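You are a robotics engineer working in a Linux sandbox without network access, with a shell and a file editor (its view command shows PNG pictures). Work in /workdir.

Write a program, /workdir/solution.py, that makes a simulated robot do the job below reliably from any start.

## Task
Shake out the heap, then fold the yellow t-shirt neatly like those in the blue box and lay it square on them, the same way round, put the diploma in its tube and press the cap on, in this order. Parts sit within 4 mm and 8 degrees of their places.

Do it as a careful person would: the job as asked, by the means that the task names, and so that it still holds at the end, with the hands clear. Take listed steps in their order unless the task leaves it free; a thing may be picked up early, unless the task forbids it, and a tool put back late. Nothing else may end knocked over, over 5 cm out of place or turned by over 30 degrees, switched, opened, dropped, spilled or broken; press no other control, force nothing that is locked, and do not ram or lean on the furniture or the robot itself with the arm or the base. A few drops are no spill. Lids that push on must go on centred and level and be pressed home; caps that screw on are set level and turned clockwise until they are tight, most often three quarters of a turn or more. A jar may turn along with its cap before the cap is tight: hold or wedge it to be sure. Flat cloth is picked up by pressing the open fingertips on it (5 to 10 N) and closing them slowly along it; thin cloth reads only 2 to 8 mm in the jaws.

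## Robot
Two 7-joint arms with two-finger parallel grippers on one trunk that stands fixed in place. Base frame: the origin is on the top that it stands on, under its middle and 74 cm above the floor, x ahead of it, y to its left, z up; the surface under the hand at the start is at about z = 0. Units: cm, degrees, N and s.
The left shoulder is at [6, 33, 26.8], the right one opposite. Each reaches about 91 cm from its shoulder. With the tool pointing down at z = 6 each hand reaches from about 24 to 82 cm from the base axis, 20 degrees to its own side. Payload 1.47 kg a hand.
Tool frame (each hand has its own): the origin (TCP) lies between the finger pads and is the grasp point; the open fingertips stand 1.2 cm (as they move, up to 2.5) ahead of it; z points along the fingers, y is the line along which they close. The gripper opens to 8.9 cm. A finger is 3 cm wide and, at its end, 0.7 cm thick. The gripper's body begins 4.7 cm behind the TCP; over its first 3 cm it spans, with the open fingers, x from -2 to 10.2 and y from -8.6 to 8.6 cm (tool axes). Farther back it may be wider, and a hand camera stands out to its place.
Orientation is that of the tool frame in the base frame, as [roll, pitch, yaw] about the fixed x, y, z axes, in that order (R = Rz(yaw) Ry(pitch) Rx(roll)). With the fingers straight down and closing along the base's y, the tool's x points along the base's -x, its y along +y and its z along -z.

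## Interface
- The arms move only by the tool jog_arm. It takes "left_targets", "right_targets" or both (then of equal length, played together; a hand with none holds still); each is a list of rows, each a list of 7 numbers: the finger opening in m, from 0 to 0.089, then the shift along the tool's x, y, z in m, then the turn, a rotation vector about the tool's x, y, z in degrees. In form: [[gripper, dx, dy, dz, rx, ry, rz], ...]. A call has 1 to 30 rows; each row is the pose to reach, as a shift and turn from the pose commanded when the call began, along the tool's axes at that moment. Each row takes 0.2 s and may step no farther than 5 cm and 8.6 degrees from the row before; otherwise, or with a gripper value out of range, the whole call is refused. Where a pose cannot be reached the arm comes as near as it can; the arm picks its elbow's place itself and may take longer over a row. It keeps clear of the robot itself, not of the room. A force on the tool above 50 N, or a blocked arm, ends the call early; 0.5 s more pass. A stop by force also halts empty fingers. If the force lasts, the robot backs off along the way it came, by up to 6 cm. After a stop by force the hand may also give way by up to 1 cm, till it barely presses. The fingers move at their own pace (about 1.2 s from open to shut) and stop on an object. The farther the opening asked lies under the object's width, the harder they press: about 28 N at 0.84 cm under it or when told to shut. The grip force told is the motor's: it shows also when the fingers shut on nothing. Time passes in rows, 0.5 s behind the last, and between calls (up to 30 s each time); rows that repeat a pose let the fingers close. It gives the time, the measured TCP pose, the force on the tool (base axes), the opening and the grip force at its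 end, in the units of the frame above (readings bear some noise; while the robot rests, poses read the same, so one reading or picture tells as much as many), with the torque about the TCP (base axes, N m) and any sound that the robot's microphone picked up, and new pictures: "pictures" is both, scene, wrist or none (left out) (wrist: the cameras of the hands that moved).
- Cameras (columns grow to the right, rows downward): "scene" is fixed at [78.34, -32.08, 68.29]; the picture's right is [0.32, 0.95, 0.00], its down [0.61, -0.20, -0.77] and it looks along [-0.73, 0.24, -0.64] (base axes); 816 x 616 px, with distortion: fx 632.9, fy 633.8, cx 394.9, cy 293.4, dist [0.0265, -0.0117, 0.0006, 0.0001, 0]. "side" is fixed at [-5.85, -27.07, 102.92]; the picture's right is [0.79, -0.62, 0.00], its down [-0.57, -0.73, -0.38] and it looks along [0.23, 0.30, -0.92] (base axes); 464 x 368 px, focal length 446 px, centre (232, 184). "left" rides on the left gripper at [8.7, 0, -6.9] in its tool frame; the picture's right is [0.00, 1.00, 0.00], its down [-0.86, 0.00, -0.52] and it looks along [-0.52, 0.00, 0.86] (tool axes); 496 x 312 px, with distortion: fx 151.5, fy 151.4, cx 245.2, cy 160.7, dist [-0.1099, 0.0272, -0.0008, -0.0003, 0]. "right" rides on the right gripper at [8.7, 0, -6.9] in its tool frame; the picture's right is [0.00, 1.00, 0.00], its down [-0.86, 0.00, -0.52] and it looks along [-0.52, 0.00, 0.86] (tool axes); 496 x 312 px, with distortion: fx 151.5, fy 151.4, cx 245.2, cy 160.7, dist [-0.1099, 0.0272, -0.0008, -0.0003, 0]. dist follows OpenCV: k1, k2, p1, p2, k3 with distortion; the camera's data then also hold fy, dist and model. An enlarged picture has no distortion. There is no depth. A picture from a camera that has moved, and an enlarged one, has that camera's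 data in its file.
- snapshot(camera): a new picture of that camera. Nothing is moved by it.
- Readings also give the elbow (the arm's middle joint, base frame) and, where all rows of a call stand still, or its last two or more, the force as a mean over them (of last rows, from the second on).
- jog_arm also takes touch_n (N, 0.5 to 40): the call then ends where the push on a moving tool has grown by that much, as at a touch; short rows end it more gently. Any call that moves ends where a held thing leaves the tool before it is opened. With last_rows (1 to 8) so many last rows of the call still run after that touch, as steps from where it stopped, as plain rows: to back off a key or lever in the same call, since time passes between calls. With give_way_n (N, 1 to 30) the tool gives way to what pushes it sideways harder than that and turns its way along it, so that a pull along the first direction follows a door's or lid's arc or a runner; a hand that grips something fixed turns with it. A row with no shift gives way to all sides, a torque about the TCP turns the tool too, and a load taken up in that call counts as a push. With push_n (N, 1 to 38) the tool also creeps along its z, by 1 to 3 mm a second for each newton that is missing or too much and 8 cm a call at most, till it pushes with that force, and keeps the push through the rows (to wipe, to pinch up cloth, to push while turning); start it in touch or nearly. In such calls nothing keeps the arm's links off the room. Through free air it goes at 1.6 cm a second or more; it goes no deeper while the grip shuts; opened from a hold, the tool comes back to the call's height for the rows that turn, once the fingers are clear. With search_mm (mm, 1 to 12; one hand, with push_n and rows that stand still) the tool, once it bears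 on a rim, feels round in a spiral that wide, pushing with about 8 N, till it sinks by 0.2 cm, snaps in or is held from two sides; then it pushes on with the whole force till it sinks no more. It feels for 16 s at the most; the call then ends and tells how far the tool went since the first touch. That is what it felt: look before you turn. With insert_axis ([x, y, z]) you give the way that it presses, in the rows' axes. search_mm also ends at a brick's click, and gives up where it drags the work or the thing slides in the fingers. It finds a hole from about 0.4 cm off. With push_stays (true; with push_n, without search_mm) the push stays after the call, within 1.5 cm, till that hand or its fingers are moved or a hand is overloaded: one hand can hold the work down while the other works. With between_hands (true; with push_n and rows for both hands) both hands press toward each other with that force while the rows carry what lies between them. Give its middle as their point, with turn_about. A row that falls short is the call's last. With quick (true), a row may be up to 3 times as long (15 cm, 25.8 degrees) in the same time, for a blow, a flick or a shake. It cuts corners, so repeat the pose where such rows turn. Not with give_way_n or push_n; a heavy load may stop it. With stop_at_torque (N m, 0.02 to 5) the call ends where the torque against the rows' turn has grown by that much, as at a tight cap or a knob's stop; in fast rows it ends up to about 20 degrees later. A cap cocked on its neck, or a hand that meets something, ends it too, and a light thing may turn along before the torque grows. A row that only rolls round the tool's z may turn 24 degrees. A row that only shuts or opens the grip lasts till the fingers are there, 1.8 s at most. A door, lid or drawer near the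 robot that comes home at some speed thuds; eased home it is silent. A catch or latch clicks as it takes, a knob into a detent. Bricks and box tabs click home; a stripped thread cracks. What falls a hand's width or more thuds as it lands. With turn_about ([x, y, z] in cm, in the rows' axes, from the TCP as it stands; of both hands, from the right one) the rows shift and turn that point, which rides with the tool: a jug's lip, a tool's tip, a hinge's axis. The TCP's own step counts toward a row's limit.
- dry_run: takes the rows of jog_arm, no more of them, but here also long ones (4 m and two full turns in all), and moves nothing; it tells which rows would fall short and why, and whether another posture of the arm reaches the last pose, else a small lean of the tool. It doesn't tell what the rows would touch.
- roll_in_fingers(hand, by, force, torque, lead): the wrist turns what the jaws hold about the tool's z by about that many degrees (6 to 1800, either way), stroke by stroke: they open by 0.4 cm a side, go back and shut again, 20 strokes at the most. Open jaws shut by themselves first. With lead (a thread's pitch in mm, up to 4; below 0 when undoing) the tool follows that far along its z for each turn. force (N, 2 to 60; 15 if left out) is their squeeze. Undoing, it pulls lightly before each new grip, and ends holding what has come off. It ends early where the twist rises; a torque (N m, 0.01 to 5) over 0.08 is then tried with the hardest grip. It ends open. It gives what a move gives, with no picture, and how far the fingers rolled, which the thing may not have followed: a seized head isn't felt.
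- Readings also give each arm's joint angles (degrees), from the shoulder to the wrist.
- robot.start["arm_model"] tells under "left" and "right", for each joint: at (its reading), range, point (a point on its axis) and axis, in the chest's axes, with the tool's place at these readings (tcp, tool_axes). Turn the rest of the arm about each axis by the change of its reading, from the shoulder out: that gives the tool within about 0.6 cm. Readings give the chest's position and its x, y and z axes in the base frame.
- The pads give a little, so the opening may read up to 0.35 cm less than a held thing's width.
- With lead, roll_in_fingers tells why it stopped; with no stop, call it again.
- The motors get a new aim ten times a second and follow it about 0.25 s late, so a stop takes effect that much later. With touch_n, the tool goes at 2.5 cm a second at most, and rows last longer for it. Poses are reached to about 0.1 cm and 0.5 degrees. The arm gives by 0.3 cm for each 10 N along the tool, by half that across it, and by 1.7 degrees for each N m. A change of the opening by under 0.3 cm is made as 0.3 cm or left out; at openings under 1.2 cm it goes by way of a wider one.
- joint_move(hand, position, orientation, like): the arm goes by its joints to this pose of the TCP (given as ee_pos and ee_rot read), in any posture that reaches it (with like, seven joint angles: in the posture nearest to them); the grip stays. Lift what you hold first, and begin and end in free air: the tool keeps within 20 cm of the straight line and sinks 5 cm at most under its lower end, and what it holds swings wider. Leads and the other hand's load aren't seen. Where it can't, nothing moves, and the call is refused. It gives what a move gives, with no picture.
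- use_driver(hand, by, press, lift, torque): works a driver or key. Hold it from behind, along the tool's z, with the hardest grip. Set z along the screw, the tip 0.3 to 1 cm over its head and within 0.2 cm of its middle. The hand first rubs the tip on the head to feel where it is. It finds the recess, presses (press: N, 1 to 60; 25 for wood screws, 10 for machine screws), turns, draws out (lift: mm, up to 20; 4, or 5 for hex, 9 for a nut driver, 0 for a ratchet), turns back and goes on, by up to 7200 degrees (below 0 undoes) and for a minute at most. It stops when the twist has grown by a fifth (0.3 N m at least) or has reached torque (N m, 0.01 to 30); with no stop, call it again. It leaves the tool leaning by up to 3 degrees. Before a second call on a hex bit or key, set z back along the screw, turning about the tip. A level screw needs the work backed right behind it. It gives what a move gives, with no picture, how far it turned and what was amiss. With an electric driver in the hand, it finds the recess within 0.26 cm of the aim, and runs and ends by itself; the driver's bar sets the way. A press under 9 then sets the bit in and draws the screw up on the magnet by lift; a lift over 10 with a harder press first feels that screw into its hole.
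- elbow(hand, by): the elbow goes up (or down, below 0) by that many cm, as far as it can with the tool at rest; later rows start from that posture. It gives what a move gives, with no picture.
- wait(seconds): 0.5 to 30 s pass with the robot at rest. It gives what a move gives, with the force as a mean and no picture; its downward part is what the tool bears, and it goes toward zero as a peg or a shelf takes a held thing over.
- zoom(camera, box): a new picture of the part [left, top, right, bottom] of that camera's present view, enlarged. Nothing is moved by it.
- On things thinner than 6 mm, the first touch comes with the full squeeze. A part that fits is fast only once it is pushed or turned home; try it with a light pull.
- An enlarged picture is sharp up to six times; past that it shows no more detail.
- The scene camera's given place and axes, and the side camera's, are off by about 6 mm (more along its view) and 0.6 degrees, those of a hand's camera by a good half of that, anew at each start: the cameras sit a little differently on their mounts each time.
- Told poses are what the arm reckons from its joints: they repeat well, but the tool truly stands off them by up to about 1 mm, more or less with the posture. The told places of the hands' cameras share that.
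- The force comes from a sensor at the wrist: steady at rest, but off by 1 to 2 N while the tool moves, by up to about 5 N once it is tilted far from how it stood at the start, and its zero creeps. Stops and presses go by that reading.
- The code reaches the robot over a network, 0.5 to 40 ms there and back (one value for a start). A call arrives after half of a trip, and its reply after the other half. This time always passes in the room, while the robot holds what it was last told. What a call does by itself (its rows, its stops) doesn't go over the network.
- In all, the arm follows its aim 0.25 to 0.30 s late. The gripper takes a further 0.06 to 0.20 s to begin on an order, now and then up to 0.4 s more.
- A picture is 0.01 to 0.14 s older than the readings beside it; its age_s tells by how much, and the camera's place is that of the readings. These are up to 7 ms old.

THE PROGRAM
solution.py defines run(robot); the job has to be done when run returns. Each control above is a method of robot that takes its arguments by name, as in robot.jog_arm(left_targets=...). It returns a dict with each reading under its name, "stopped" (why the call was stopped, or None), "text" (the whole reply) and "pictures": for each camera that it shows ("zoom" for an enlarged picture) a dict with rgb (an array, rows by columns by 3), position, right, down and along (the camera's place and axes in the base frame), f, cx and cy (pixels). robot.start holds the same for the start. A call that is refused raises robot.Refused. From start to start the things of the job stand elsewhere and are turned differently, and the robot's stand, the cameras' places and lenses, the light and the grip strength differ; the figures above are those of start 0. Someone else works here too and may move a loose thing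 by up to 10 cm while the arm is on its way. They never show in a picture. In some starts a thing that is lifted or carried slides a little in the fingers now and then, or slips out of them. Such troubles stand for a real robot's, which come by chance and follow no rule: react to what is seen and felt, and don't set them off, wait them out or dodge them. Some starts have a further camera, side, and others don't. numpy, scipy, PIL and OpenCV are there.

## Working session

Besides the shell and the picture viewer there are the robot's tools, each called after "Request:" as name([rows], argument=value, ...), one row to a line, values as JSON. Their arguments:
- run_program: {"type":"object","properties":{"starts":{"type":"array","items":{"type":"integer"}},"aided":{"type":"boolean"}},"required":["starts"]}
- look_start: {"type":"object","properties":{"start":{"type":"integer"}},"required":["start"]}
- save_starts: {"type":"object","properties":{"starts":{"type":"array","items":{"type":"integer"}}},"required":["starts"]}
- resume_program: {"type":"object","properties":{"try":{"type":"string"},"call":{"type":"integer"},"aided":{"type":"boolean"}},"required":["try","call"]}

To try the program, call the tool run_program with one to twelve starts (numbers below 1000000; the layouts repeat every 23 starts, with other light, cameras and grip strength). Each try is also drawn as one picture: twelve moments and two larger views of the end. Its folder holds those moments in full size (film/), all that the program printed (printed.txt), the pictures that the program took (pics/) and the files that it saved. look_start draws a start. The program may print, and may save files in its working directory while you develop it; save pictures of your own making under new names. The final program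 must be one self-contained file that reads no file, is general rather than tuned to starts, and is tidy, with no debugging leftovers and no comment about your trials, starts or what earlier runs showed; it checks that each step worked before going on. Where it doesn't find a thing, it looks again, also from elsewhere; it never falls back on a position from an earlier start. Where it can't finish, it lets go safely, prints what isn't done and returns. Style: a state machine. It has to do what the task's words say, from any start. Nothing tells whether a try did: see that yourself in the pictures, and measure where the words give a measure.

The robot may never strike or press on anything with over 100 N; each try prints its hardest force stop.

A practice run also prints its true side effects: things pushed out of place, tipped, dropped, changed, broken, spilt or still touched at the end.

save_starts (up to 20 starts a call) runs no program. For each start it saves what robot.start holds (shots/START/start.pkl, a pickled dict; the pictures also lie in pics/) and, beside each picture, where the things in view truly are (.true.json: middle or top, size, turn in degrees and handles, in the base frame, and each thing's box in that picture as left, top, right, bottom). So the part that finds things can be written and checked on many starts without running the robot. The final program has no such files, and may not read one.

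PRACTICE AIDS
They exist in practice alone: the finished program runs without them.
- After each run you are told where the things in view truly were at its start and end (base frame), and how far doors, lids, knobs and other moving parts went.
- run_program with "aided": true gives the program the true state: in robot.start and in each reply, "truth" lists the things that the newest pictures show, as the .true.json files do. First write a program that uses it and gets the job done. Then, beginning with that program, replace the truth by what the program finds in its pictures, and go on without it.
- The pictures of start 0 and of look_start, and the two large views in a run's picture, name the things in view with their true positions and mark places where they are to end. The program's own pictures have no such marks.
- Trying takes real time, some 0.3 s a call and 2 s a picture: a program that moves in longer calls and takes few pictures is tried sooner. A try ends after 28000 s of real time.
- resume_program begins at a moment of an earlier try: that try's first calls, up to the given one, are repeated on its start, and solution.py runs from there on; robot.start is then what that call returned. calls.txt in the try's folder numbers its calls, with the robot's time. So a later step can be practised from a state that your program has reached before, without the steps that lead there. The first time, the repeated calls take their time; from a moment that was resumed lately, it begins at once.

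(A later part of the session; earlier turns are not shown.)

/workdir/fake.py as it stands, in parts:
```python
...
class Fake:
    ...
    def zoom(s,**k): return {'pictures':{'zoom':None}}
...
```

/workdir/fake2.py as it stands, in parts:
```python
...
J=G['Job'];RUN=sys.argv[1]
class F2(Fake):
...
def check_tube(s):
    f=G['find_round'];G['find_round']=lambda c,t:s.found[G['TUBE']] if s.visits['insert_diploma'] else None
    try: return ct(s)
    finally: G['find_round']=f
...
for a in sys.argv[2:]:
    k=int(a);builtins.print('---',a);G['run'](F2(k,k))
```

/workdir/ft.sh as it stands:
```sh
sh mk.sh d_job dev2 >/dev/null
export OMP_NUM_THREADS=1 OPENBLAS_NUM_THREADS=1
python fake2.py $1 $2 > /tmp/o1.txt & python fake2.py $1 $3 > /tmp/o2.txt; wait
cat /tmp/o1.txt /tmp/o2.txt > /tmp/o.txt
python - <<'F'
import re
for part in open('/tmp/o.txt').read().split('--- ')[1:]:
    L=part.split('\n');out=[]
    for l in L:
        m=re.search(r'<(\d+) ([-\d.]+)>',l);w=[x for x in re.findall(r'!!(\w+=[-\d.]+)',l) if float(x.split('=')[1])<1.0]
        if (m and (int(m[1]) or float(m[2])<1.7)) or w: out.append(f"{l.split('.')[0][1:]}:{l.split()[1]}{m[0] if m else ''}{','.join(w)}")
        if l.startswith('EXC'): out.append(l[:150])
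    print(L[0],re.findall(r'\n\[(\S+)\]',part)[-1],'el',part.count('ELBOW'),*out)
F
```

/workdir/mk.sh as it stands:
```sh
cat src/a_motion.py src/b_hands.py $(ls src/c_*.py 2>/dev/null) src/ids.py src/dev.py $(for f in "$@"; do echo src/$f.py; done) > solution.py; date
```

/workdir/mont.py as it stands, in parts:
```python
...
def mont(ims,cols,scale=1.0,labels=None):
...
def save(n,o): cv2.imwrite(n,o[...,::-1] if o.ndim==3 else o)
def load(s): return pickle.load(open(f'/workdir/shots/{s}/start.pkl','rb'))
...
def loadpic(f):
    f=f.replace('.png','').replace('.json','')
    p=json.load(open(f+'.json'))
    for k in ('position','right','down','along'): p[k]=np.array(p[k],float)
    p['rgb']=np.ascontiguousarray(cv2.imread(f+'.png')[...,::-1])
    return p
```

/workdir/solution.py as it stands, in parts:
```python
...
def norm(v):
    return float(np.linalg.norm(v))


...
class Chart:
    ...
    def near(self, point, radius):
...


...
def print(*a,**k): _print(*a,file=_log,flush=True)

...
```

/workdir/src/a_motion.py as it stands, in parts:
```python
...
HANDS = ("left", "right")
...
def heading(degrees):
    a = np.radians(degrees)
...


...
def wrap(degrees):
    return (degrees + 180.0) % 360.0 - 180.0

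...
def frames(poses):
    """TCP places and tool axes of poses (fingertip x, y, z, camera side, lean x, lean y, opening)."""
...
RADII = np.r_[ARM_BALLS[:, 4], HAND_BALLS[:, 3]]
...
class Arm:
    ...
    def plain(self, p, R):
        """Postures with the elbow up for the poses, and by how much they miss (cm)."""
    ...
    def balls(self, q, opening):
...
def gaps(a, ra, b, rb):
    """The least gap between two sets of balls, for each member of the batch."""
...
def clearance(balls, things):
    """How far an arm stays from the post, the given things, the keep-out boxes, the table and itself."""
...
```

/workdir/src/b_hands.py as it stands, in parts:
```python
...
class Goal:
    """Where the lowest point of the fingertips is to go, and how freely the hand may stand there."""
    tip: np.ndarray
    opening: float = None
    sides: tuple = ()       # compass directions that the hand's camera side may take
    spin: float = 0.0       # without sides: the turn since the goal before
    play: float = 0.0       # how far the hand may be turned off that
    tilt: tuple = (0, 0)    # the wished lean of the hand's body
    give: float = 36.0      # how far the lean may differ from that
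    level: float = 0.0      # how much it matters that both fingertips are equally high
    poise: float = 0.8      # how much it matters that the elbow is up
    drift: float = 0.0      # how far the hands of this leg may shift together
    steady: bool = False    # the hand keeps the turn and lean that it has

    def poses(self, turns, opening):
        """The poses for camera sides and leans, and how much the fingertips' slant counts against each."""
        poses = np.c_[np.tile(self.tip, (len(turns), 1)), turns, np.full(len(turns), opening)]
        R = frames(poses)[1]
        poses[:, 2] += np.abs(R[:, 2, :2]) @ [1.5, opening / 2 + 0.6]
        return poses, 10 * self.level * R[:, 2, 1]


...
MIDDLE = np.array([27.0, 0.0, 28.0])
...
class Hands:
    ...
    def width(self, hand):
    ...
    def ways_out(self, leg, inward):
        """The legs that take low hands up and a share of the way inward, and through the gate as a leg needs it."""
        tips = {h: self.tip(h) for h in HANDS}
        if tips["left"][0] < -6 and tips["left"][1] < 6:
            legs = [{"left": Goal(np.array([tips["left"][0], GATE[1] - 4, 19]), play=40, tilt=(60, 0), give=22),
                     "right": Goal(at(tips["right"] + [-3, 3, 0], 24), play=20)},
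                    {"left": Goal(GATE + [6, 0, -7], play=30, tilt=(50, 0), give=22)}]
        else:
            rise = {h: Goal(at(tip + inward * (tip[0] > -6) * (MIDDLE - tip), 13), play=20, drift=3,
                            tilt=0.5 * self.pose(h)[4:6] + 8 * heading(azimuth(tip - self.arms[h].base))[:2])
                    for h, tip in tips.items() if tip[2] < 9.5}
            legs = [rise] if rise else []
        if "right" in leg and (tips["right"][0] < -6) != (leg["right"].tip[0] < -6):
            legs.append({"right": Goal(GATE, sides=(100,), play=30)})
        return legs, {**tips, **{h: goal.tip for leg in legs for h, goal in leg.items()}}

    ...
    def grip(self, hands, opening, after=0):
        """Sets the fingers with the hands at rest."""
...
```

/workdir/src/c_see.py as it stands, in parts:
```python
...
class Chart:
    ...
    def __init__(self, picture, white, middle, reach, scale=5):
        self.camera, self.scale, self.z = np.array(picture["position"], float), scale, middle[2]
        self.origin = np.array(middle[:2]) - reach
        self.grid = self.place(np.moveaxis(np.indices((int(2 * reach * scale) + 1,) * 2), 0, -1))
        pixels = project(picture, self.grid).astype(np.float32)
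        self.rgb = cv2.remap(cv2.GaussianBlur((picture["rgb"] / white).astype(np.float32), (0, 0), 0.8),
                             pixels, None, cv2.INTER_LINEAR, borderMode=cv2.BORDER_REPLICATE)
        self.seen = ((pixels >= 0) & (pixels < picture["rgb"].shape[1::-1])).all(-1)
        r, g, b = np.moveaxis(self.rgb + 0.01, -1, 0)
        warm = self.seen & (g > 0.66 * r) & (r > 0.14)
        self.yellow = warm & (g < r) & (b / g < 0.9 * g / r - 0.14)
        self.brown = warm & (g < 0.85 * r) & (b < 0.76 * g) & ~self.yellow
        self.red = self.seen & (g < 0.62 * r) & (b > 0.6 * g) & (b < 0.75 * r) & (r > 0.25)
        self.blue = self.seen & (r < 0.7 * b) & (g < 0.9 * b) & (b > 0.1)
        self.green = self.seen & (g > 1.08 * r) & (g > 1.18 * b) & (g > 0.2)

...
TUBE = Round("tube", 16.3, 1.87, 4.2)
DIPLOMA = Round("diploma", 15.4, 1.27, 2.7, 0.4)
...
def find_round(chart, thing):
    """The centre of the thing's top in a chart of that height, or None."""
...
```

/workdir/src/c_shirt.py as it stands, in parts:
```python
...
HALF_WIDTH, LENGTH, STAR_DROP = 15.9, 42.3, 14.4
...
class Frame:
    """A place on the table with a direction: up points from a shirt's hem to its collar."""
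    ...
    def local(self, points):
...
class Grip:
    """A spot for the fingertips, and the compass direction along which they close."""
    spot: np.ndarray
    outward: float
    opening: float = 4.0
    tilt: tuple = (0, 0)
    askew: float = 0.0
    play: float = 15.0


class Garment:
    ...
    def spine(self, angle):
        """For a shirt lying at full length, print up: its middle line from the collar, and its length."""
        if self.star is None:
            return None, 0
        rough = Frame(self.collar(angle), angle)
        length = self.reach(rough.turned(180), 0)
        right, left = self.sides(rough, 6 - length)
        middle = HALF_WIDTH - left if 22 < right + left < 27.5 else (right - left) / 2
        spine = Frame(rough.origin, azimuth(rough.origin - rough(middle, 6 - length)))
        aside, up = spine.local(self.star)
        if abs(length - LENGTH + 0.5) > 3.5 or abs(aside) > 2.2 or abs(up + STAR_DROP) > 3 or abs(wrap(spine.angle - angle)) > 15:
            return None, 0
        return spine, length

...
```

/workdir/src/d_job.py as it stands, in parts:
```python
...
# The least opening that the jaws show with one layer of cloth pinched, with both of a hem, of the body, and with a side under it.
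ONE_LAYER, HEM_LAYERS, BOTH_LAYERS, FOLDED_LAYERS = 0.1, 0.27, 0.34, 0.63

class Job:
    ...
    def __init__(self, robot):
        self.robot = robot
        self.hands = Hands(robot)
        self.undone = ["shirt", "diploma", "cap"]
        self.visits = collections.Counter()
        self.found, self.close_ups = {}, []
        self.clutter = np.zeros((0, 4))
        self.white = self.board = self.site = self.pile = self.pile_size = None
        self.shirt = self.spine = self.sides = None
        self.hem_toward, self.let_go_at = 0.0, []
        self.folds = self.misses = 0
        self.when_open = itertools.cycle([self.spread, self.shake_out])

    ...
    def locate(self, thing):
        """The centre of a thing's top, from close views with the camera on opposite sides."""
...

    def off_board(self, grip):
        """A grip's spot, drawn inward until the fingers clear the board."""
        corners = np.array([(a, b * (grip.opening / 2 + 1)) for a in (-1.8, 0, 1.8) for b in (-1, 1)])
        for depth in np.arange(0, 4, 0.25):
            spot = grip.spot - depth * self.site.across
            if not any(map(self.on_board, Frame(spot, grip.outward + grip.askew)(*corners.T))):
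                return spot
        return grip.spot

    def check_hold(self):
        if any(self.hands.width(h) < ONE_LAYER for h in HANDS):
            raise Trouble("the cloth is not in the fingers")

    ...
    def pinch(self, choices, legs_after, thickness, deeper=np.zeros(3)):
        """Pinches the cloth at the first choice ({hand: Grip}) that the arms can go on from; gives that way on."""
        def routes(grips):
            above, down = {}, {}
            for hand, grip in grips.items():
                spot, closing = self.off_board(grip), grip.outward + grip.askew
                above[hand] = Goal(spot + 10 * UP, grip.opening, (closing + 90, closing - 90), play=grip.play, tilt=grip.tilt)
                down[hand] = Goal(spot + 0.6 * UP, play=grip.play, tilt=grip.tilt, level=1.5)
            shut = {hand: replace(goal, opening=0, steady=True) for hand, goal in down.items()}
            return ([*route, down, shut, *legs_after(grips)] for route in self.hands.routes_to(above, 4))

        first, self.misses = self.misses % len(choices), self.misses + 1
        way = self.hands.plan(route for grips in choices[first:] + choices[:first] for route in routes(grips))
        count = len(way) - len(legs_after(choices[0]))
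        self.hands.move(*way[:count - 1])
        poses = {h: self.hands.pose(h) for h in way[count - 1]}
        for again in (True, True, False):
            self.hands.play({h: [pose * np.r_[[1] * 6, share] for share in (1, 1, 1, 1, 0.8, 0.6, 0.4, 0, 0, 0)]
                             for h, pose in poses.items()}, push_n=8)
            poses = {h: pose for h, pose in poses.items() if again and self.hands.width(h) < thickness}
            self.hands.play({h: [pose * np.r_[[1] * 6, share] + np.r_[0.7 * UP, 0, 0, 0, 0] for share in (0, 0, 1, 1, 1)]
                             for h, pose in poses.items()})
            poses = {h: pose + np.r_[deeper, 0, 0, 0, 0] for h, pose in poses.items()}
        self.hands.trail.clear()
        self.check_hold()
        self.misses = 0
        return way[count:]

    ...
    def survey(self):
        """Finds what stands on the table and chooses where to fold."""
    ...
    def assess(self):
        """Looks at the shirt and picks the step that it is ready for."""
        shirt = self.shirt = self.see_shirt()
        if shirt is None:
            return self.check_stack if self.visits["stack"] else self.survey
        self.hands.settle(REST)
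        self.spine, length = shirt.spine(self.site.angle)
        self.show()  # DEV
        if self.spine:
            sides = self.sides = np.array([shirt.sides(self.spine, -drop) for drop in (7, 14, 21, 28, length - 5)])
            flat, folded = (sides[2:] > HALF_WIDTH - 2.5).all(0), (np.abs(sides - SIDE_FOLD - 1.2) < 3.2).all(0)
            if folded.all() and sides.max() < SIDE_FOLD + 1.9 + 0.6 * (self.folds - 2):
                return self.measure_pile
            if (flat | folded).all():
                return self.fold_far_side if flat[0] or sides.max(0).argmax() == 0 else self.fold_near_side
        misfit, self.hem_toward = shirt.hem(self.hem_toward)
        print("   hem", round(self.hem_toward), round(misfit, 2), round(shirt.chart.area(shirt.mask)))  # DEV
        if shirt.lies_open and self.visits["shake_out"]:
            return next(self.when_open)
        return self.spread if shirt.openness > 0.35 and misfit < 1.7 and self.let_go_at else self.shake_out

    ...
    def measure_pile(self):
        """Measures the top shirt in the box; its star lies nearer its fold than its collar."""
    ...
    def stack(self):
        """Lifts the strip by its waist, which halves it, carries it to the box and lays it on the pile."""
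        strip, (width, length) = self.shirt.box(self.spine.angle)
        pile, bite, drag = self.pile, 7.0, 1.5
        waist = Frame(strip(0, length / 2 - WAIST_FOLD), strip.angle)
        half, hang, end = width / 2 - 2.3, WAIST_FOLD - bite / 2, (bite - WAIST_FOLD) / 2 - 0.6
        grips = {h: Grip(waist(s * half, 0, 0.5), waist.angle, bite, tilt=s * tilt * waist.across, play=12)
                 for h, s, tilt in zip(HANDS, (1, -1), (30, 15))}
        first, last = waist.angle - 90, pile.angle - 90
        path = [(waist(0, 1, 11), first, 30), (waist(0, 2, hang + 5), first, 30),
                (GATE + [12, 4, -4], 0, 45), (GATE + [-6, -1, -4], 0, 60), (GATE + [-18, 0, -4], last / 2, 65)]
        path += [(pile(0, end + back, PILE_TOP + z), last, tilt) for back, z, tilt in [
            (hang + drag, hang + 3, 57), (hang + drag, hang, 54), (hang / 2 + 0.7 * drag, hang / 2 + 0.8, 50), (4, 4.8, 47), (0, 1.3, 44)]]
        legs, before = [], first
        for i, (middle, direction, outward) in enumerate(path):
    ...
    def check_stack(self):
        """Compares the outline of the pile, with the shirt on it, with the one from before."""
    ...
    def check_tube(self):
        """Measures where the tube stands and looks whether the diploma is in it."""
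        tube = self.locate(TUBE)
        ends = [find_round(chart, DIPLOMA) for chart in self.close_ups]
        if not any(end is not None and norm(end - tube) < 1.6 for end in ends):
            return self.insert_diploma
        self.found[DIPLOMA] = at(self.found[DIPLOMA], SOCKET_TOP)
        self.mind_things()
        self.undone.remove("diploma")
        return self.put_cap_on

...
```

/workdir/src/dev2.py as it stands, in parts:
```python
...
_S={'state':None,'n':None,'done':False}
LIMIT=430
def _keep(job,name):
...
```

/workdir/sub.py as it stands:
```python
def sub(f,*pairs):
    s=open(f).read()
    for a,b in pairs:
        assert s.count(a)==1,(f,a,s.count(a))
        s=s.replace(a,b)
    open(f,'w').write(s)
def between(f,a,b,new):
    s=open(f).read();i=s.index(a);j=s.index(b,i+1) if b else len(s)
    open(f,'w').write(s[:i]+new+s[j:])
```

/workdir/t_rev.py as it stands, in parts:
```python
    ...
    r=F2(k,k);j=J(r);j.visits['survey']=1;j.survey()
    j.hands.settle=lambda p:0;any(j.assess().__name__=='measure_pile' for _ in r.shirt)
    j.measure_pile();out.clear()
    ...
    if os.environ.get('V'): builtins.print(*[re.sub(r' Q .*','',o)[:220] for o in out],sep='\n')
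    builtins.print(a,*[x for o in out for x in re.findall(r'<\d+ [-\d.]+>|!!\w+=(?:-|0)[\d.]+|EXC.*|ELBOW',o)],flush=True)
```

View /workdir/v/a.png

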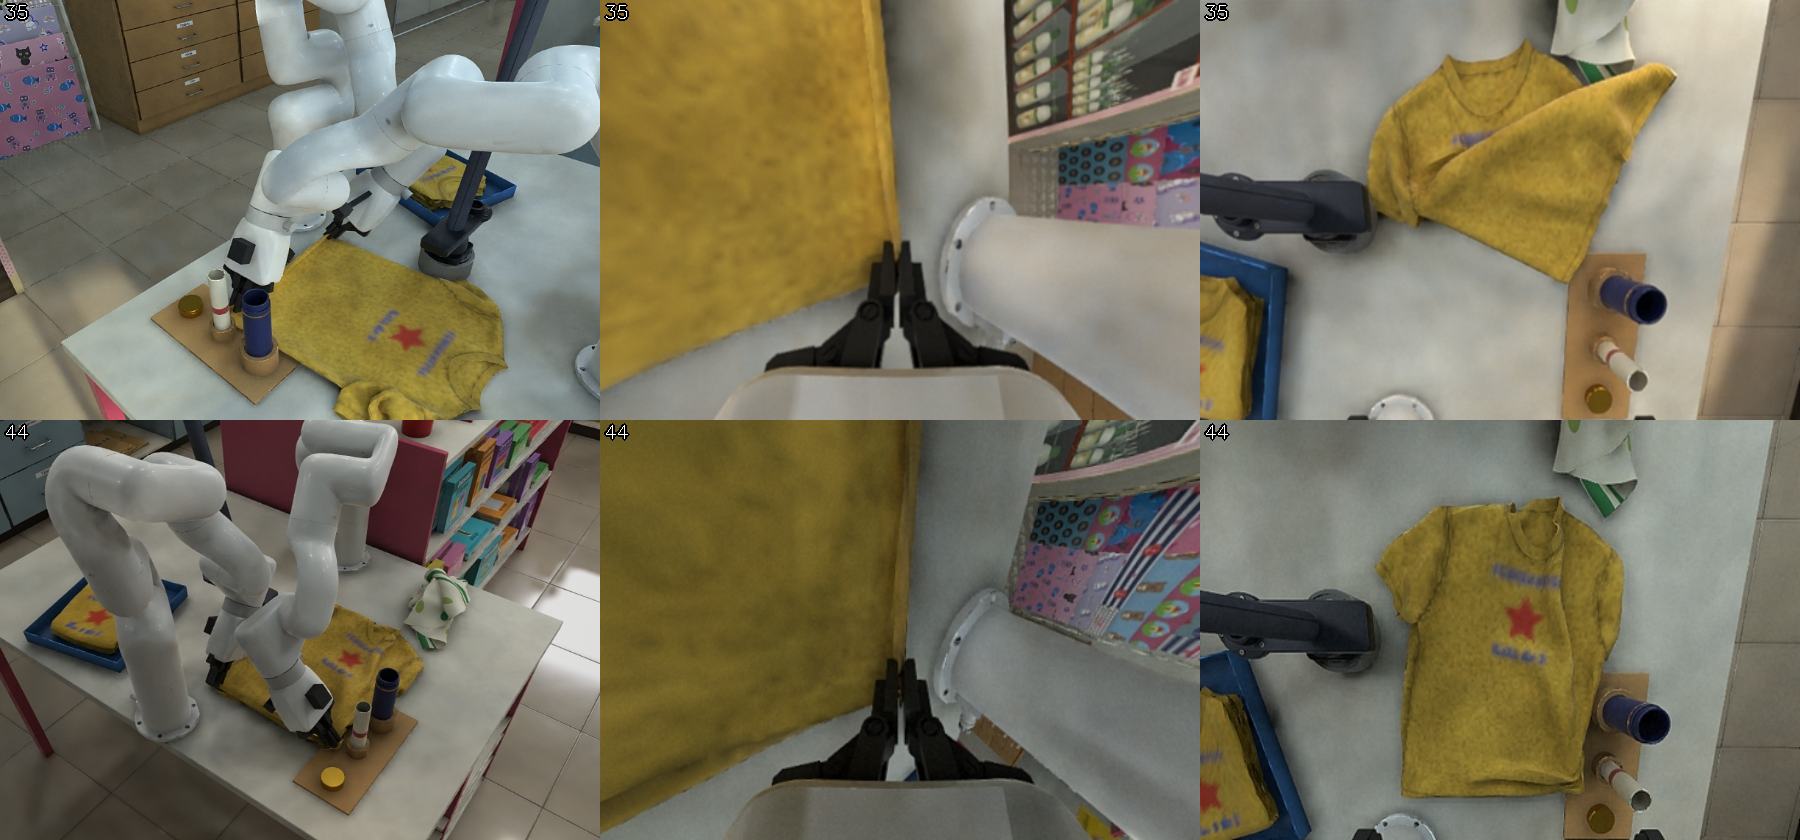

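```bash
cd /workdir && cat > t_tube.py <<'F'
import sys,glob,runpy,os,numpy as np,json
from mont import *
os.chdir('/tmp');G=runpy.run_path('/workdir/solution.py');os.chdir('/workdir')
ims=[];lab=[];rows=[]
for d in sorted(glob.glob('runs/019_start*')+glob.glob('runs/02*_start*')+glob.glob('runs/01[678]_start*')):
    F=sorted(glob.glob(d+'/pics/*zoom.png'))
    if not F: continue
    w=G['table_colour'](loadpic(F[0]));o=[]
    for f in F:
        j=json.load(open(f[:-4]+'.json'))
        if not(29.9<j['position'][2]<31.5 and abs(np.hypot(j['position'][0]-41,j['position'][1]+9.9)-8.7)<1): continue
        c=G['Chart'](loadpic(f),w,np.array([41,-9.9,16.3]),5,24);t=G['find_round'](c,G['TUBE'])
        if t is None: o.append('none');continue
        e=G['find_round'](c,G['DIPLOMA']);ok=e is not None and np.linalg.norm(e-t)<1.6
        m=c.near(t,1.45);r,g,b=c.rgb[m].T
        pale=((r>0.3)&(r>0.8*b)).mean();o.append(f'{int(ok)}:{pale:.2f}/{(r>0.8*b).mean():.2f}')
        if 'start37' in d: ims.append(np.clip(c.rgb*170,0,255).astype(np.uint8));lab.append(o[-1])
    if o: print(d[5:],*o)
save('v/a.png',mont(ims,6,1,lab))
F
python t_tube.py
```

```text
016_start1 0:0.00/0.00 0:0.00/0.00 1:0.42/0.73 0:0.36/0.92
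016_start10 0:0.00/0.05 0:0.00/0.08 1:0.47/0.77 1:0.40/0.82
016_start14 0:0.00/0.02 0:0.00/0.04 1:0.52/0.83 1:0.31/0.77 none none
016_start15 0:0.00/0.02 0:0.00/0.00 1:0.44/0.82 0:0.24/0.87 none none
016_start17 0:0.00/0.00 0:0.00/0.00 1:0.50/0.85 0:0.17/0.79
016_start18 0:0.00/0.01 0:0.00/0.04 1:0.45/0.79 0:0.37/0.85
016_start20 0:0.00/0.00 0:0.00/0.00 1:0.48/0.79 0:0.24/0.86
016_start21 0:0.00/0.00 0:0.00/0.00 1:0.45/0.75 0:0.27/0.86
016_start3 0:0.00/0.01 0:0.00/0.01 1:0.45/0.79 0:0.17/0.81
016_start4 0:0.00/0.01 0:0.00/0.00 1:0.45/0.78 0:0.39/0.84
016_start7 0:0.00/0.01 0:0.00/0.00 1:0.49/0.79 0:0.32/0.83
018_start100 0:0.00/0.08 0:0.00/0.04 0:0.26/0.84 1:0.44/0.77
018_start101 0:0.00/0.03 0:0.00/0.07 0:0.36/0.77 1:0.50/0.85
018_start102 0:0.00/0.02 0:0.00/0.04 0:0.42/0.83 1:0.49/0.78
018_start103 0:0.00/0.01 0:0.00/0.01 0:0.36/0.86 1:0.40/0.67
018_start104 0:0.00/0.01 0:0.00/0.01 0:0.34/0.86 1:0.48/0.78
018_start105 0:0.00/0.05 0:0.00/0.06 1:0.31/0.83 1:0.53/0.82
018_start106 0:0.00/0.00 0:0.00/0.01 0:0.28/0.81 1:0.42/0.76
018_start107 0:0.00/0.03 0:0.00/0.00 1:0.34/0.82 1:0.50/0.79
018_start108 0:0.00/0.02 0:0.00/0.04 0:0.40/0.82 1:0.46/0.79
018_start109 0:0.00/0.01 0:0.00/0.01 0:0.19/0.74 1:0.38/0.68
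018_start110 0:0.00/0.08 0:0.00/0.11 0:0.30/0.83 1:0.38/0.76
018_start111 0:0.00/0.00 0:0.00/0.00 1:0.47/0.86 1:0.49/0.81
019_start22 0:0.00/0.02 0:0.00/0.01 0:0.36/0.76 0:0.18/0.84
019_start23 0:0.00/0.05 0:0.00/0.09 1:0.39/0.77 0:0.31/0.88
019_start24 0:0.00/0.00 0:0.00/0.00 1:0.46/0.79 0:0.30/0.83
019_start25 0:0.00/0.02 0:0.00/0.05 1:0.45/0.82 0:0.35/0.82
019_start26 0:0.00/0.03 0:0.00/0.01 1:0.51/0.79 1:0.44/0.83
019_start27 0:0.00/0.00 0:0.00/0.00 1:0.36/0.74 0:0.34/0.88
019_start28 0:0.00/0.00 0:0.00/0.01 1:0.45/0.77 0:0.42/0.81
019_start29 0:0.00/0.01 0:0.00/0.00 1:0.50/0.79 0:0.38/0.83 1:0.44/0.86 1:0.44/0.80
019_start30 0:0.00/0.01 0:0.00/0.00 1:0.46/0.71 0:0.33/0.89
019_start31 0:0.00/0.01 0:0.00/0.01 1:0.46/0.78 0:0.23/0.85
019_start32 0:0.00/0.08 0:0.00/0.11 1:0.35/0.78 1:0.41/0.79 1:0.38/0.79 1:0.44/0.81 1:0.35/0.79 1:0.47/0.80 0:0.27/0.77 1:0.41/0.79
019_start33 0:0.00/0.07 0:0.00/0.02
020_start0 0:0.00/0.01 0:0.00/0.00 1:0.52/0.82 0:0.37/0.87
020_start1 0:0.00/0.01 0:0.00/0.01 1:0.49/0.80 1:0.40/0.88
020_start10 0:0.00/0.05 0:0.00/0.06 1:0.50/0.77 0:0.32/0.81
020_start12 0:0.00/0.01 0:0.00/0.01 1:0.46/0.75 0:0.24/0.85
020_start2 0:0.00/0.01 0:0.00/0.05 1:0.41/0.79 0:0.20/0.81
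020_start3 0:0.00/0.01 0:0.00/0.01 1:0.43/0.74 0:0.35/0.83
020_start4 0:0.00/0.02 0:0.00/0.00 1:0.45/0.77 0:0.35/0.86
020_start5 0:0.00/0.02 0:0.00/0.10 1:0.55/0.88 1:0.30/0.79
020_start6 0:0.00/0.01 0:0.00/0.03 1:0.40/0.74 0:0.17/0.84
020_start7 0:0.00/0.00 0:0.00/0.00
020_start8 0:0.00/0.00 0:0.00/0.00 1:0.46/0.82 0:0.39/0.89
020_start9 0:0.00/0.02 0:0.00/0.04 1:0.44/0.70 1:0.35/0.91
021_start34 0:0.00/0.03 0:0.00/0.01 1:0.45/0.77 1:0.43/0.84
021_start35 0:0.00/0.01 0:0.00/0.01 1:0.43/0.78 0:0.15/0.80
021_start36 0:0.00/0.00 0:0.00/0.00 1:0.52/0.83 0:0.16/0.69
021_start37 0:0.00/0.10 0:0.00/0.20 0:0.36/0.78 0:0.23/0.85 0:0.23/0.85 0:0.31/0.77 1:0.36/0.83 0:0.14/0.79
021_start38 0:0.00/0.02 0:0.00/0.04 1:0.54/0.84 1:0.22/0.80
021_start39 0:0.00/0.00 0:0.00/0.01 1:0.48/0.81 0:0.18/0.85
021_start40 0:0.00/0.01 0:0.00/0.02 1:0.47/0.80 0:0.32/0.84
021_start41 0:0.00/0.02 0:0.00/0.05 1:0.40/0.84 0:0.13/0.77
021_start42 0:0.00/0.00 0:0.00/0.01 1:0.48/0.79 1:0.39/0.86
021_start43 0:0.00/0.06 0:0.00/0.07 1:0.48/0.82 0:0.41/0.88
021_start45 0:0.00/0.00 0:0.00/0.00 1:0.50/0.83 0:0.23/0.82
```

View /workdir/v/a.png

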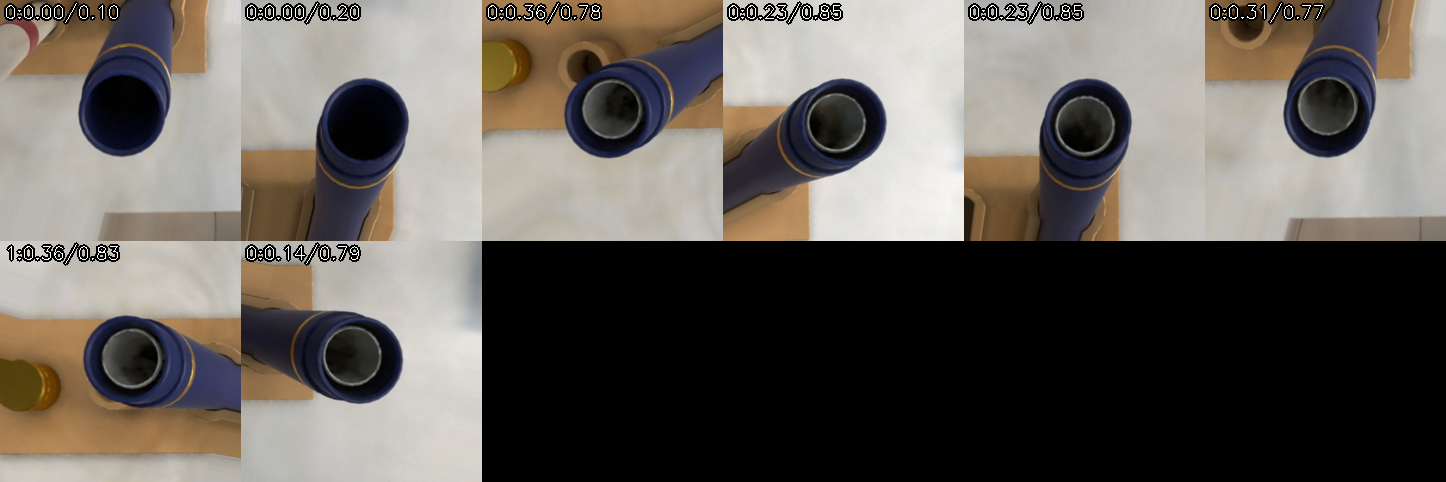

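```bash
cd /workdir && python - <<'F'
from sub import *
sub('src/b_hands.py',
('''    poise: float = 0.8 ''','''    square: bool = False    # the hand may lean only in ways that keep them so
    poise: float = 0.8 '''),
('''        R = frames(poses)[1]
        poses[:, 2]''','''        if self.square:
            sides = np.c_[np.cos(np.radians(poses[:, 3])), np.sin(np.radians(poses[:, 3]))]
            poses[:, 4:6] = sides * (sides * poses[:, 4:6]).sum(1, keepdims=True)
        R = frames(poses)[1]
        poses[:, 2]'''),
('''(MIDDLE - tip), 13), play=20, drift=3,''','''(MIDDLE - tip), 13), max(5, self.opening[h]), play=20, drift=3,'''))
sub('src/c_shirt.py',('''    play: float = 15.0
''','''    play: float = 15.0
    square: bool = False
'''),('abs(aside) > 2.2','abs(aside + 0.5) > 2'))
between('src/d_job.py','    def off_board(self, grip):','    def check_hold','''    def clear_spot(self, grip):
        """A grip's spot, drawn inward until the fingers clear the board and the camera post."""
        corners = np.array([(a, b * (grip.opening / 2 + 1)) for a in (-1.8, 0, 1.8) for b in (-1, 1)])
        for depth in np.arange(0, 7, 0.25) * np.sign(self.site.local(grip.spot)[0]):
            spot = grip.spot - depth * self.site.across
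            if norm(spot) > 10.5 and not any(map(self.on_board, Frame(spot, grip.outward + grip.askew)(*corners.T))):
                return spot
        return grip.spot

''')
sub('src/d_job.py',('self.off_board(grip)','self.clear_spot(grip)'),
('level=1.5)','level=1.5, square=grip.square)'),
('''        for again in (True, True, False):
''','''        for last in (False, False, True):
'''),
('''            poses = {h: pose for h, pose in poses.items() if again and self.hands.width(h) < thickness}
''','''            if last or min(map(self.hands.width, HANDS)) > thickness:
                break
'''),
('waist.across, play=12)','waist.across, play=12, square=True)'),
('''        ends = [find_round(chart, DIPLOMA) for chart in self.close_ups]
        if not any(end is not None and norm(end - tube) < 1.6 for end in ends):''','''        if np.mean([chart.pale[chart.near(tube, 1.3)].mean() for chart in self.close_ups]) < 0.08:'''),
('''            if (flat | folded).all():''','''            if (flat | folded).all() and not (flat.all() and sides[2:].mean() < HALF_WIDTH - 0.9):'''),
('''            return next(self.when_open)
''','''            just_spread = abs(wrap(self.hem_toward - self.site.angle)) > 135
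            return next(self.remedies) if just_spread or self.misses else self.spread
'''),
('self.when_open = itertools.cycle([self.spread, self.shake_out])','self.remedies = itertools.cycle([self.shake_out, self.spread])'),
('0.1, 0.27, 0.34, 0.63','0.1, 0.265, 0.335, 0.59'))
sub('src/c_see.py',('''        self.green =''','''        self.pale = self.seen & (r > 0.25) & (r > 0.8 * b) & (b > 0.7 * r)
        self.green ='''))
F
sh mk.sh d_job dev2; cat > t_map.py <<'F'
import sys,re
args=sys.argv[1:];sys.argv=['x','021']
exec(open('/workdir/fake2.py').read())
globals().update({n:G[n] for n in ('Goal','Frame','heading','UP','HANDS','frames','gaps','RADII','clearance')})
G['print']=lambda *a,**k:0
r=F2(0,34);j=J(r);j.visits['survey']=1;j.survey();H=j.hands
builtins.print('site',j.site)
for ang in map(float,args):
  builtins.print('angle',ang,'cols x 20..28')
  for y in (1,-1,-2,-3,-4,-5,-6,-7):
    row=[]
    for x in range(20,29):
        w=Frame(np.array([x,y,0.]),ang);B=[];M=[];T=[]
        for h,s in zip(HANDS,(1,-1)):
            t=np.array([(ang-90+f+o,*(l*s*heading(ang-90+o)[:2])) for f in (0,180) for o in(-12,-6,0,6,12) for l in range(-24,50,6)])
            p=Goal(w(s*5.8,0,1.1)).poses(t,7)[0];q,miss=H.arms[h].plain(*frames(p));b=H.arms[h].balls(q,7)
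            B.append(b);M.append(np.minimum(clearance(b,H.things).min(1),3.3-3*miss));T.append(t)
        R=np.minimum(gaps(B[0][:,None],RADII,B[1][None],RADII),np.minimum(M[0][:,None],M[1]))
        row.append('%4.1f'%R.max())
    builtins.print('%3d'%y,*row)
F
OMP_NUM_THREADS=1 python t_map.py 86 90 93
```

```text
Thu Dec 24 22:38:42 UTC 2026
site Frame(origin=array([21.6, -2. ,  0. ]), angle=93)
angle 86.0 cols x 20..28
  1  2.6  2.6  3.1  3.3  3.3  3.3  3.1  3.0  3.3
 -1  2.3  2.6  2.6  2.3  2.3  2.3  2.2  2.2  2.5
 -2  2.0  2.2  2.3  2.0  2.1  1.9  1.9  1.9  2.4
 -3  1.7  2.1  1.8  1.9  1.6  1.5  1.7  2.3  2.8
 -4  1.9  1.7  1.8  1.6  1.6  1.8  2.1  2.1  1.8
 -5  1.7  1.7  1.6  1.6  1.7  1.8  1.9  1.6  1.4
 -6  1.6  1.9  1.7  1.5  1.8  2.0  1.7  1.6  1.5
 -7  1.8  1.7  1.6  2.0  1.9  1.9  2.1  1.8  1.5
angle 90.0 cols x 20..28
  1  2.4  2.6  2.8  3.3  3.3  3.2  3.0  3.0  3.0
 -1  2.4  2.6  2.8  3.1  3.0  2.7  2.5  2.5  2.7
 -2  2.6  2.6  2.8  2.7  2.5  2.4  2.5  2.5  3.2
 -3  2.3  2.4  2.3  2.1  2.1  2.1  2.6  3.1  3.1
 -4  2.1  2.2  2.1  2.0  2.1  2.6  3.1  2.8  2.6
 -5  2.0  2.3  2.3  2.4  2.5  2.2  2.3  2.3  1.8
 -6  2.6  2.6  2.5  2.3  2.2  2.2  2.2  1.8  1.8
 -7  2.5  2.4  2.3  2.3  2.4  2.4  2.1  1.8  1.6
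angle 93.0 cols x 20..28
  1  2.3  2.6  2.6  3.3  3.3  3.3  3.2  3.0  3.0
 -1  2.6  2.6  3.0  3.3  3.0  2.9  2.7  2.6  3.3
 -2  2.6  2.6  3.2  3.0  2.8  2.7  2.7  3.2  3.3
 -3  2.6  3.1  2.8  2.6  2.6  2.7  3.3  3.3  3.3
 -4  2.7  2.8  2.7  2.7  3.0  3.3  3.3  3.3  2.7
 -5  2.6  2.9  2.9  3.3  3.2  3.0  2.9  2.6  2.3
 -6  3.3  3.1  2.9  2.7  2.4  2.5  2.6  2.0  1.8
 -7  2.8  2.8  2.8  2.7  2.7  2.6  2.1  1.8  1.8
```

```bash
cd /workdir && cat > t_st.py <<'F'
import sys,re,glob,time
args=sys.argv[1:];sys.argv=['x','020']
exec(open('/workdir/fake2.py').read())
for a in args:
    run,k=a.split(':');k=int(k);RUN=run
    out=[];G['print']=lambda *a,**k:out.append(' '.join(map(str,a)))
    r=F2(k%23,k);j=J(r);j.visits['survey']=1;j.survey();any(j.assess().__name__=='measure_pile' for _ in r.shirt)
    j.measure_pile();out.clear();t=time.time()
    try: j.stack();j.check_stack()
    except G['Trouble'] as e: out.append('EXC '+str(e))
    if os.environ.get('V'): builtins.print(*[re.sub(r' Q .*','',o)[:220] for o in out],sep='\n')
    P=[o for o in out if '] pinch l' in o]
    builtins.print(a,*(re.findall(r'[lr]:\S+ \S+',P[-1]) if P else []),*[x for o in out for x in re.findall(r'<\d+ [-\d.]+>|!!\w+=(?:-|0)[\d.]+|EXC.*',o)],round(time.time()-t),flush=True)
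F
export OMP_NUM_THREADS=1 OPENBLAS_NUM_THREADS=1; timeout 500 python t_st.py 021:35 021:45 021:37 021:38 021:34 021:36 > /tmp/a.txt 2>&1 & timeout 500 python t_st.py 020:0 020:10 020:12 021:43 020:4 020:8 021:42 > /tmp/b.txt 2>&1; wait; cat /tmp/a.txt /tmp/b.txt
```

```text
021:35 l:[29.5,-6.2,1.5] [12,14,3] r:[19.0,-5.7,1.3] [184,-9,-1] <0 2.6> <3 1.3> <0 2.5> <1 2.5> <0 2.5> <1 2.5> <0 3.2> 35
021:45 l:[30.9,-2.2,1.5] [9,16,3] r:[19.0,-3.0,1.2] [190,2,0] <0 2.6> <0 2.0> <0 2.0> <1 2.0> <0 2.1> <1 2.1> <0 2.1> 5
Traceback (most recent call last):
  File "/workdir/t_st.py", line 9, in <module>
    try: j.stack();j.check_stack()
         ~~~~~~~^^
  File "solution.py", line 1351, in stack
    strip, (width, length) = self.shirt.box(self.spine.angle)
                             ^^^^^^^^^^^^^^
AttributeError: 'NoneType' object has no attribute 'box'
020:0 l:[28.3,-2.1,1.8] [8,29,4] r:[16.2,-2.5,1.5] [183,17,1] <0 2.6> <1 1.6> <0 1.6> <1 1.6> <0 2.0> <1 2.0> <0 3.2> 20
020:10 l:[29.2,-2.1,1.8] [8,28,4] r:[18.6,-2.2,1.3] [181,7,0] <0 2.6> <0 2.0> <0 2.3> <1 2.3> <0 2.6> <1 2.6> <0 3.2> 5
020:12 l:[28.6,-2.6,1.7] [9,24,4] r:[16.7,-3.2,1.4] [191,10,2] <0 2.6> <0 2.3> <0 2.4> <1 2.4> <0 2.4> <1 2.4> <0 2.9> 6
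021:43 l:[29.3,-0.1,1.8] [3,29,2] r:[16.9,-0.8,1.6] [183,20,1] <0 2.6> <0 2.1> <0 2.6> <1 2.6> <0 2.6> <1 2.6> <0 3.2> 5
020:4 l:[31.1,-3.1,1.4] [3,12,1] r:[20.0,-3.6,1.3] [190,-8,-1] <0 2.6> <0 2.1> <0 1.9> <1 1.9> <0 2.2> <1 2.2> <0 3.1> 6
020:8 l:[31.9,-3.2,1.4] [0,11,0] r:[20.6,-3.0,1.3] [186,-7,-1] <0 2.6> <0 2.1> <0 2.7> <1 2.7> <0 2.7> <1 2.7> <0 3.3> 5
021:42 l:[30.3,-3.2,1.4] [6,12,1] r:[18.5,-3.5,1.2] [191,-2,0] <0 2.6> <0 2.1> <0 2.1> <1 2.1> <0 2.1> <1 2.1> <0 3.3> 5
```

```bash
cd /workdir && sed -i 's/j.survey();any/j.survey();j.folds=2;any/' t_st.py && sed -i 's/^LIMIT=430/LIMIT=300/' src/dev2.py && export OMP_NUM_THREADS=1 OPENBLAS_NUM_THREADS=1; sh ft.sh 021 "0" "1" >/dev/null 2>&1; sed -i 's/F2(k,k))/F2(k%23,k))/' fake2.py; sh ft.sh 021 "34 36 38" "39 40 41"; timeout 500 python t_st.py 021:37
```

```text
34 282.8|20 el 9
36 280.1|43 el 9
38 276.7|71 el 8
39 286.3|20 el 10
40 274.9|44 el 7
41 274.5|68 el 7
021:37 l:[27.8,-3.3,1.6] [5,19,2] r:[16.0,-4.1,1.3] [194,6,1] <0 2.6> <0 2.1> <0 2.8> <1 2.8> <0 2.8> <1 2.8> <0 3.0> 4
```

```bash
cd /workdir && grep "STATE\|Not done" /tmp/o1.txt | head -30 | tr '\n' ' '; python - <<'F'
import re
s=open('t_tube.py').read()
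s=s.replace("""pale=((r>0.3)&(r>0.8*b)).mean();o.append(f'{int(ok)}:{pale:.2f}/{(r>0.8*b).mean():.2f}')""","""o.append('%.2f'%c.pale[c.near(np.array([41,-9.9,0]),1.3)].mean())""").replace("if o: print(d[5:],*o)","if o: print(*o,end=' | ')")
open('t_tube.py','w').write(s)
F
python t_tube.py
```

```text
STATE survey STATE assess STATE shake_out STATE assess STATE spread STATE assess STATE fold_far_side STATE assess STATE fold_near_side STATE assess STATE measure_pile STATE stack STATE check_stack STATE check_tube STATE insert_diploma STATE check_tube STATE insert_diploma STATE check_tube STATE insert_diploma STATE check_tube STATE insert_diploma STATE check_tube STATE insert_diploma STATE check_tube Not done: the diploma is not in its tube Not done: the cap is not pressed on STATE survey STATE assess STATE shake_out STATE assess 0.00 0.00 0.59 0.59 | 0.00 0.00 0.59 0.47 | 0.00 0.00 0.60 0.45 none none | 0.01 0.00 0.46 0.49 none none | 0.00 0.00 0.66 0.39 | 0.00 0.00 0.51 0.43 | 0.00 0.00 0.53 0.39 | 0.00 0.00 0.69 0.55 | 0.00 0.02 0.48 0.31 | 0.00 0.00 0.51 0.48 | 0.00 0.00 0.70 0.47 | 0.00 0.00 0.41 0.56 | 0.00 0.00 0.47 0.58 | 0.00 0.00 0.59 0.61 | 0.00 0.00 0.52 0.54 | 0.00 0.00 0.50 0.62 | 0.00 0.00 0.39 0.56 | 0.02 0.00 0.41 0.45 | 0.00 0.00 0.52 0.63 | 0.00 0.00 0.64 0.59 | 0.02 0.02 0.32 0.39 | 0.00 0.00 0.41 0.48 | 0.02 0.04 0.48 0.52 | 0.00 0.00 0.53 0.47 | 0.00 0.00 0.52 0.48 | 0.00 0.00 0.72 0.44 | 0.00 0.00 0.42 0.50 | 0.00 0.00 0.60 0.57 | 0.00 0.00 0.51 0.48 | 0.00 0.00 0.58 0.55 | 0.00 0.00 0.63 0.50 0.57 0.60 | 0.32 0.54 0.72 0.72 | 0.00 0.00 0.60 0.41 | 0.00 0.00 0.44 0.49 0.44 0.47 0.43 0.50 0.42 0.46 | 0.01 0.15 | 0.00 0.00 0.64 0.52 | 0.00 0.00 0.66 0.54 | 0.00 0.00 0.62 0.51 | 0.00 0.00 0.63 0.38 | 0.01 0.00 0.45 0.34 | 0.00 0.01 0.46 0.41 | 0.00 0.00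 0.51 0.43 | 0.00 0.00 0.62 0.42 | 0.00 0.00 0.51 0.29 | 0.00 0.27 | 0.00 0.00 0.48 0.49 | 0.03 0.24 0.43 0.52 | 0.00 0.00 0.52 0.51 | 0.00 0.00 0.58 0.37 | 0.00 0.00 0.54 0.36 | 0.00 0.00 0.44 0.42 0.41 0.44 0.45 0.37 | 0.00 0.00 0.59 0.46 | 0.00 0.00 0.53 0.34 | 0.00 0.00 0.61 0.55 | 0.00 0.00 0.54 0.40 | 0.00 0.00 0.62 0.57 | 0.00 0.00 0.58 0.54 | 0.00 0.00 0.55 0.43 | 
```

```bash
cd /workdir && python - <<'F'
from sub import *
sub('src/d_job.py',('''if np.mean([chart.pale[chart.near(tube, 1.3)].mean() for chart in self.close_ups]) < 0.08:''','''if min(chart.pale[chart.near(find_round(chart, TUBE), 1.3)].mean() for chart in self.close_ups) < 0.1:'''),
('''        tube = self.locate(TUBE)
        if min''','''        self.locate(TUBE)
        if min'''))
sub('fake2.py',('''G['find_round']=lambda c,t:s.found[G['TUBE']] if s.visits['insert_diploma'] else None''','''G['find_round']=lambda c,t:(c.pale.fill(bool(s.visits['insert_diploma'])),s.found[G['TUBE']])[1]'''))
sub('t_tube.py',('np.array([41,-9.9,0])','t'))
F
sh ft.sh 021 34 42; grep -c "Not done" /tmp/o.txt; python t_tube.py | tr ' ' '\n' | grep "^0" | sort | uniq -c | head -6
```

```text
34 210.0|20 el 7 201:put_cap_onright=-0.1 203:pressright=-0.1
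42 210.5|19 el 7 201:put_cap_onright=-0.1 204:pressright=-0.1
0
    116 0.00
      2 0.34
      1 0.35
      2 0.37
      2 0.38
      1 0.39
```

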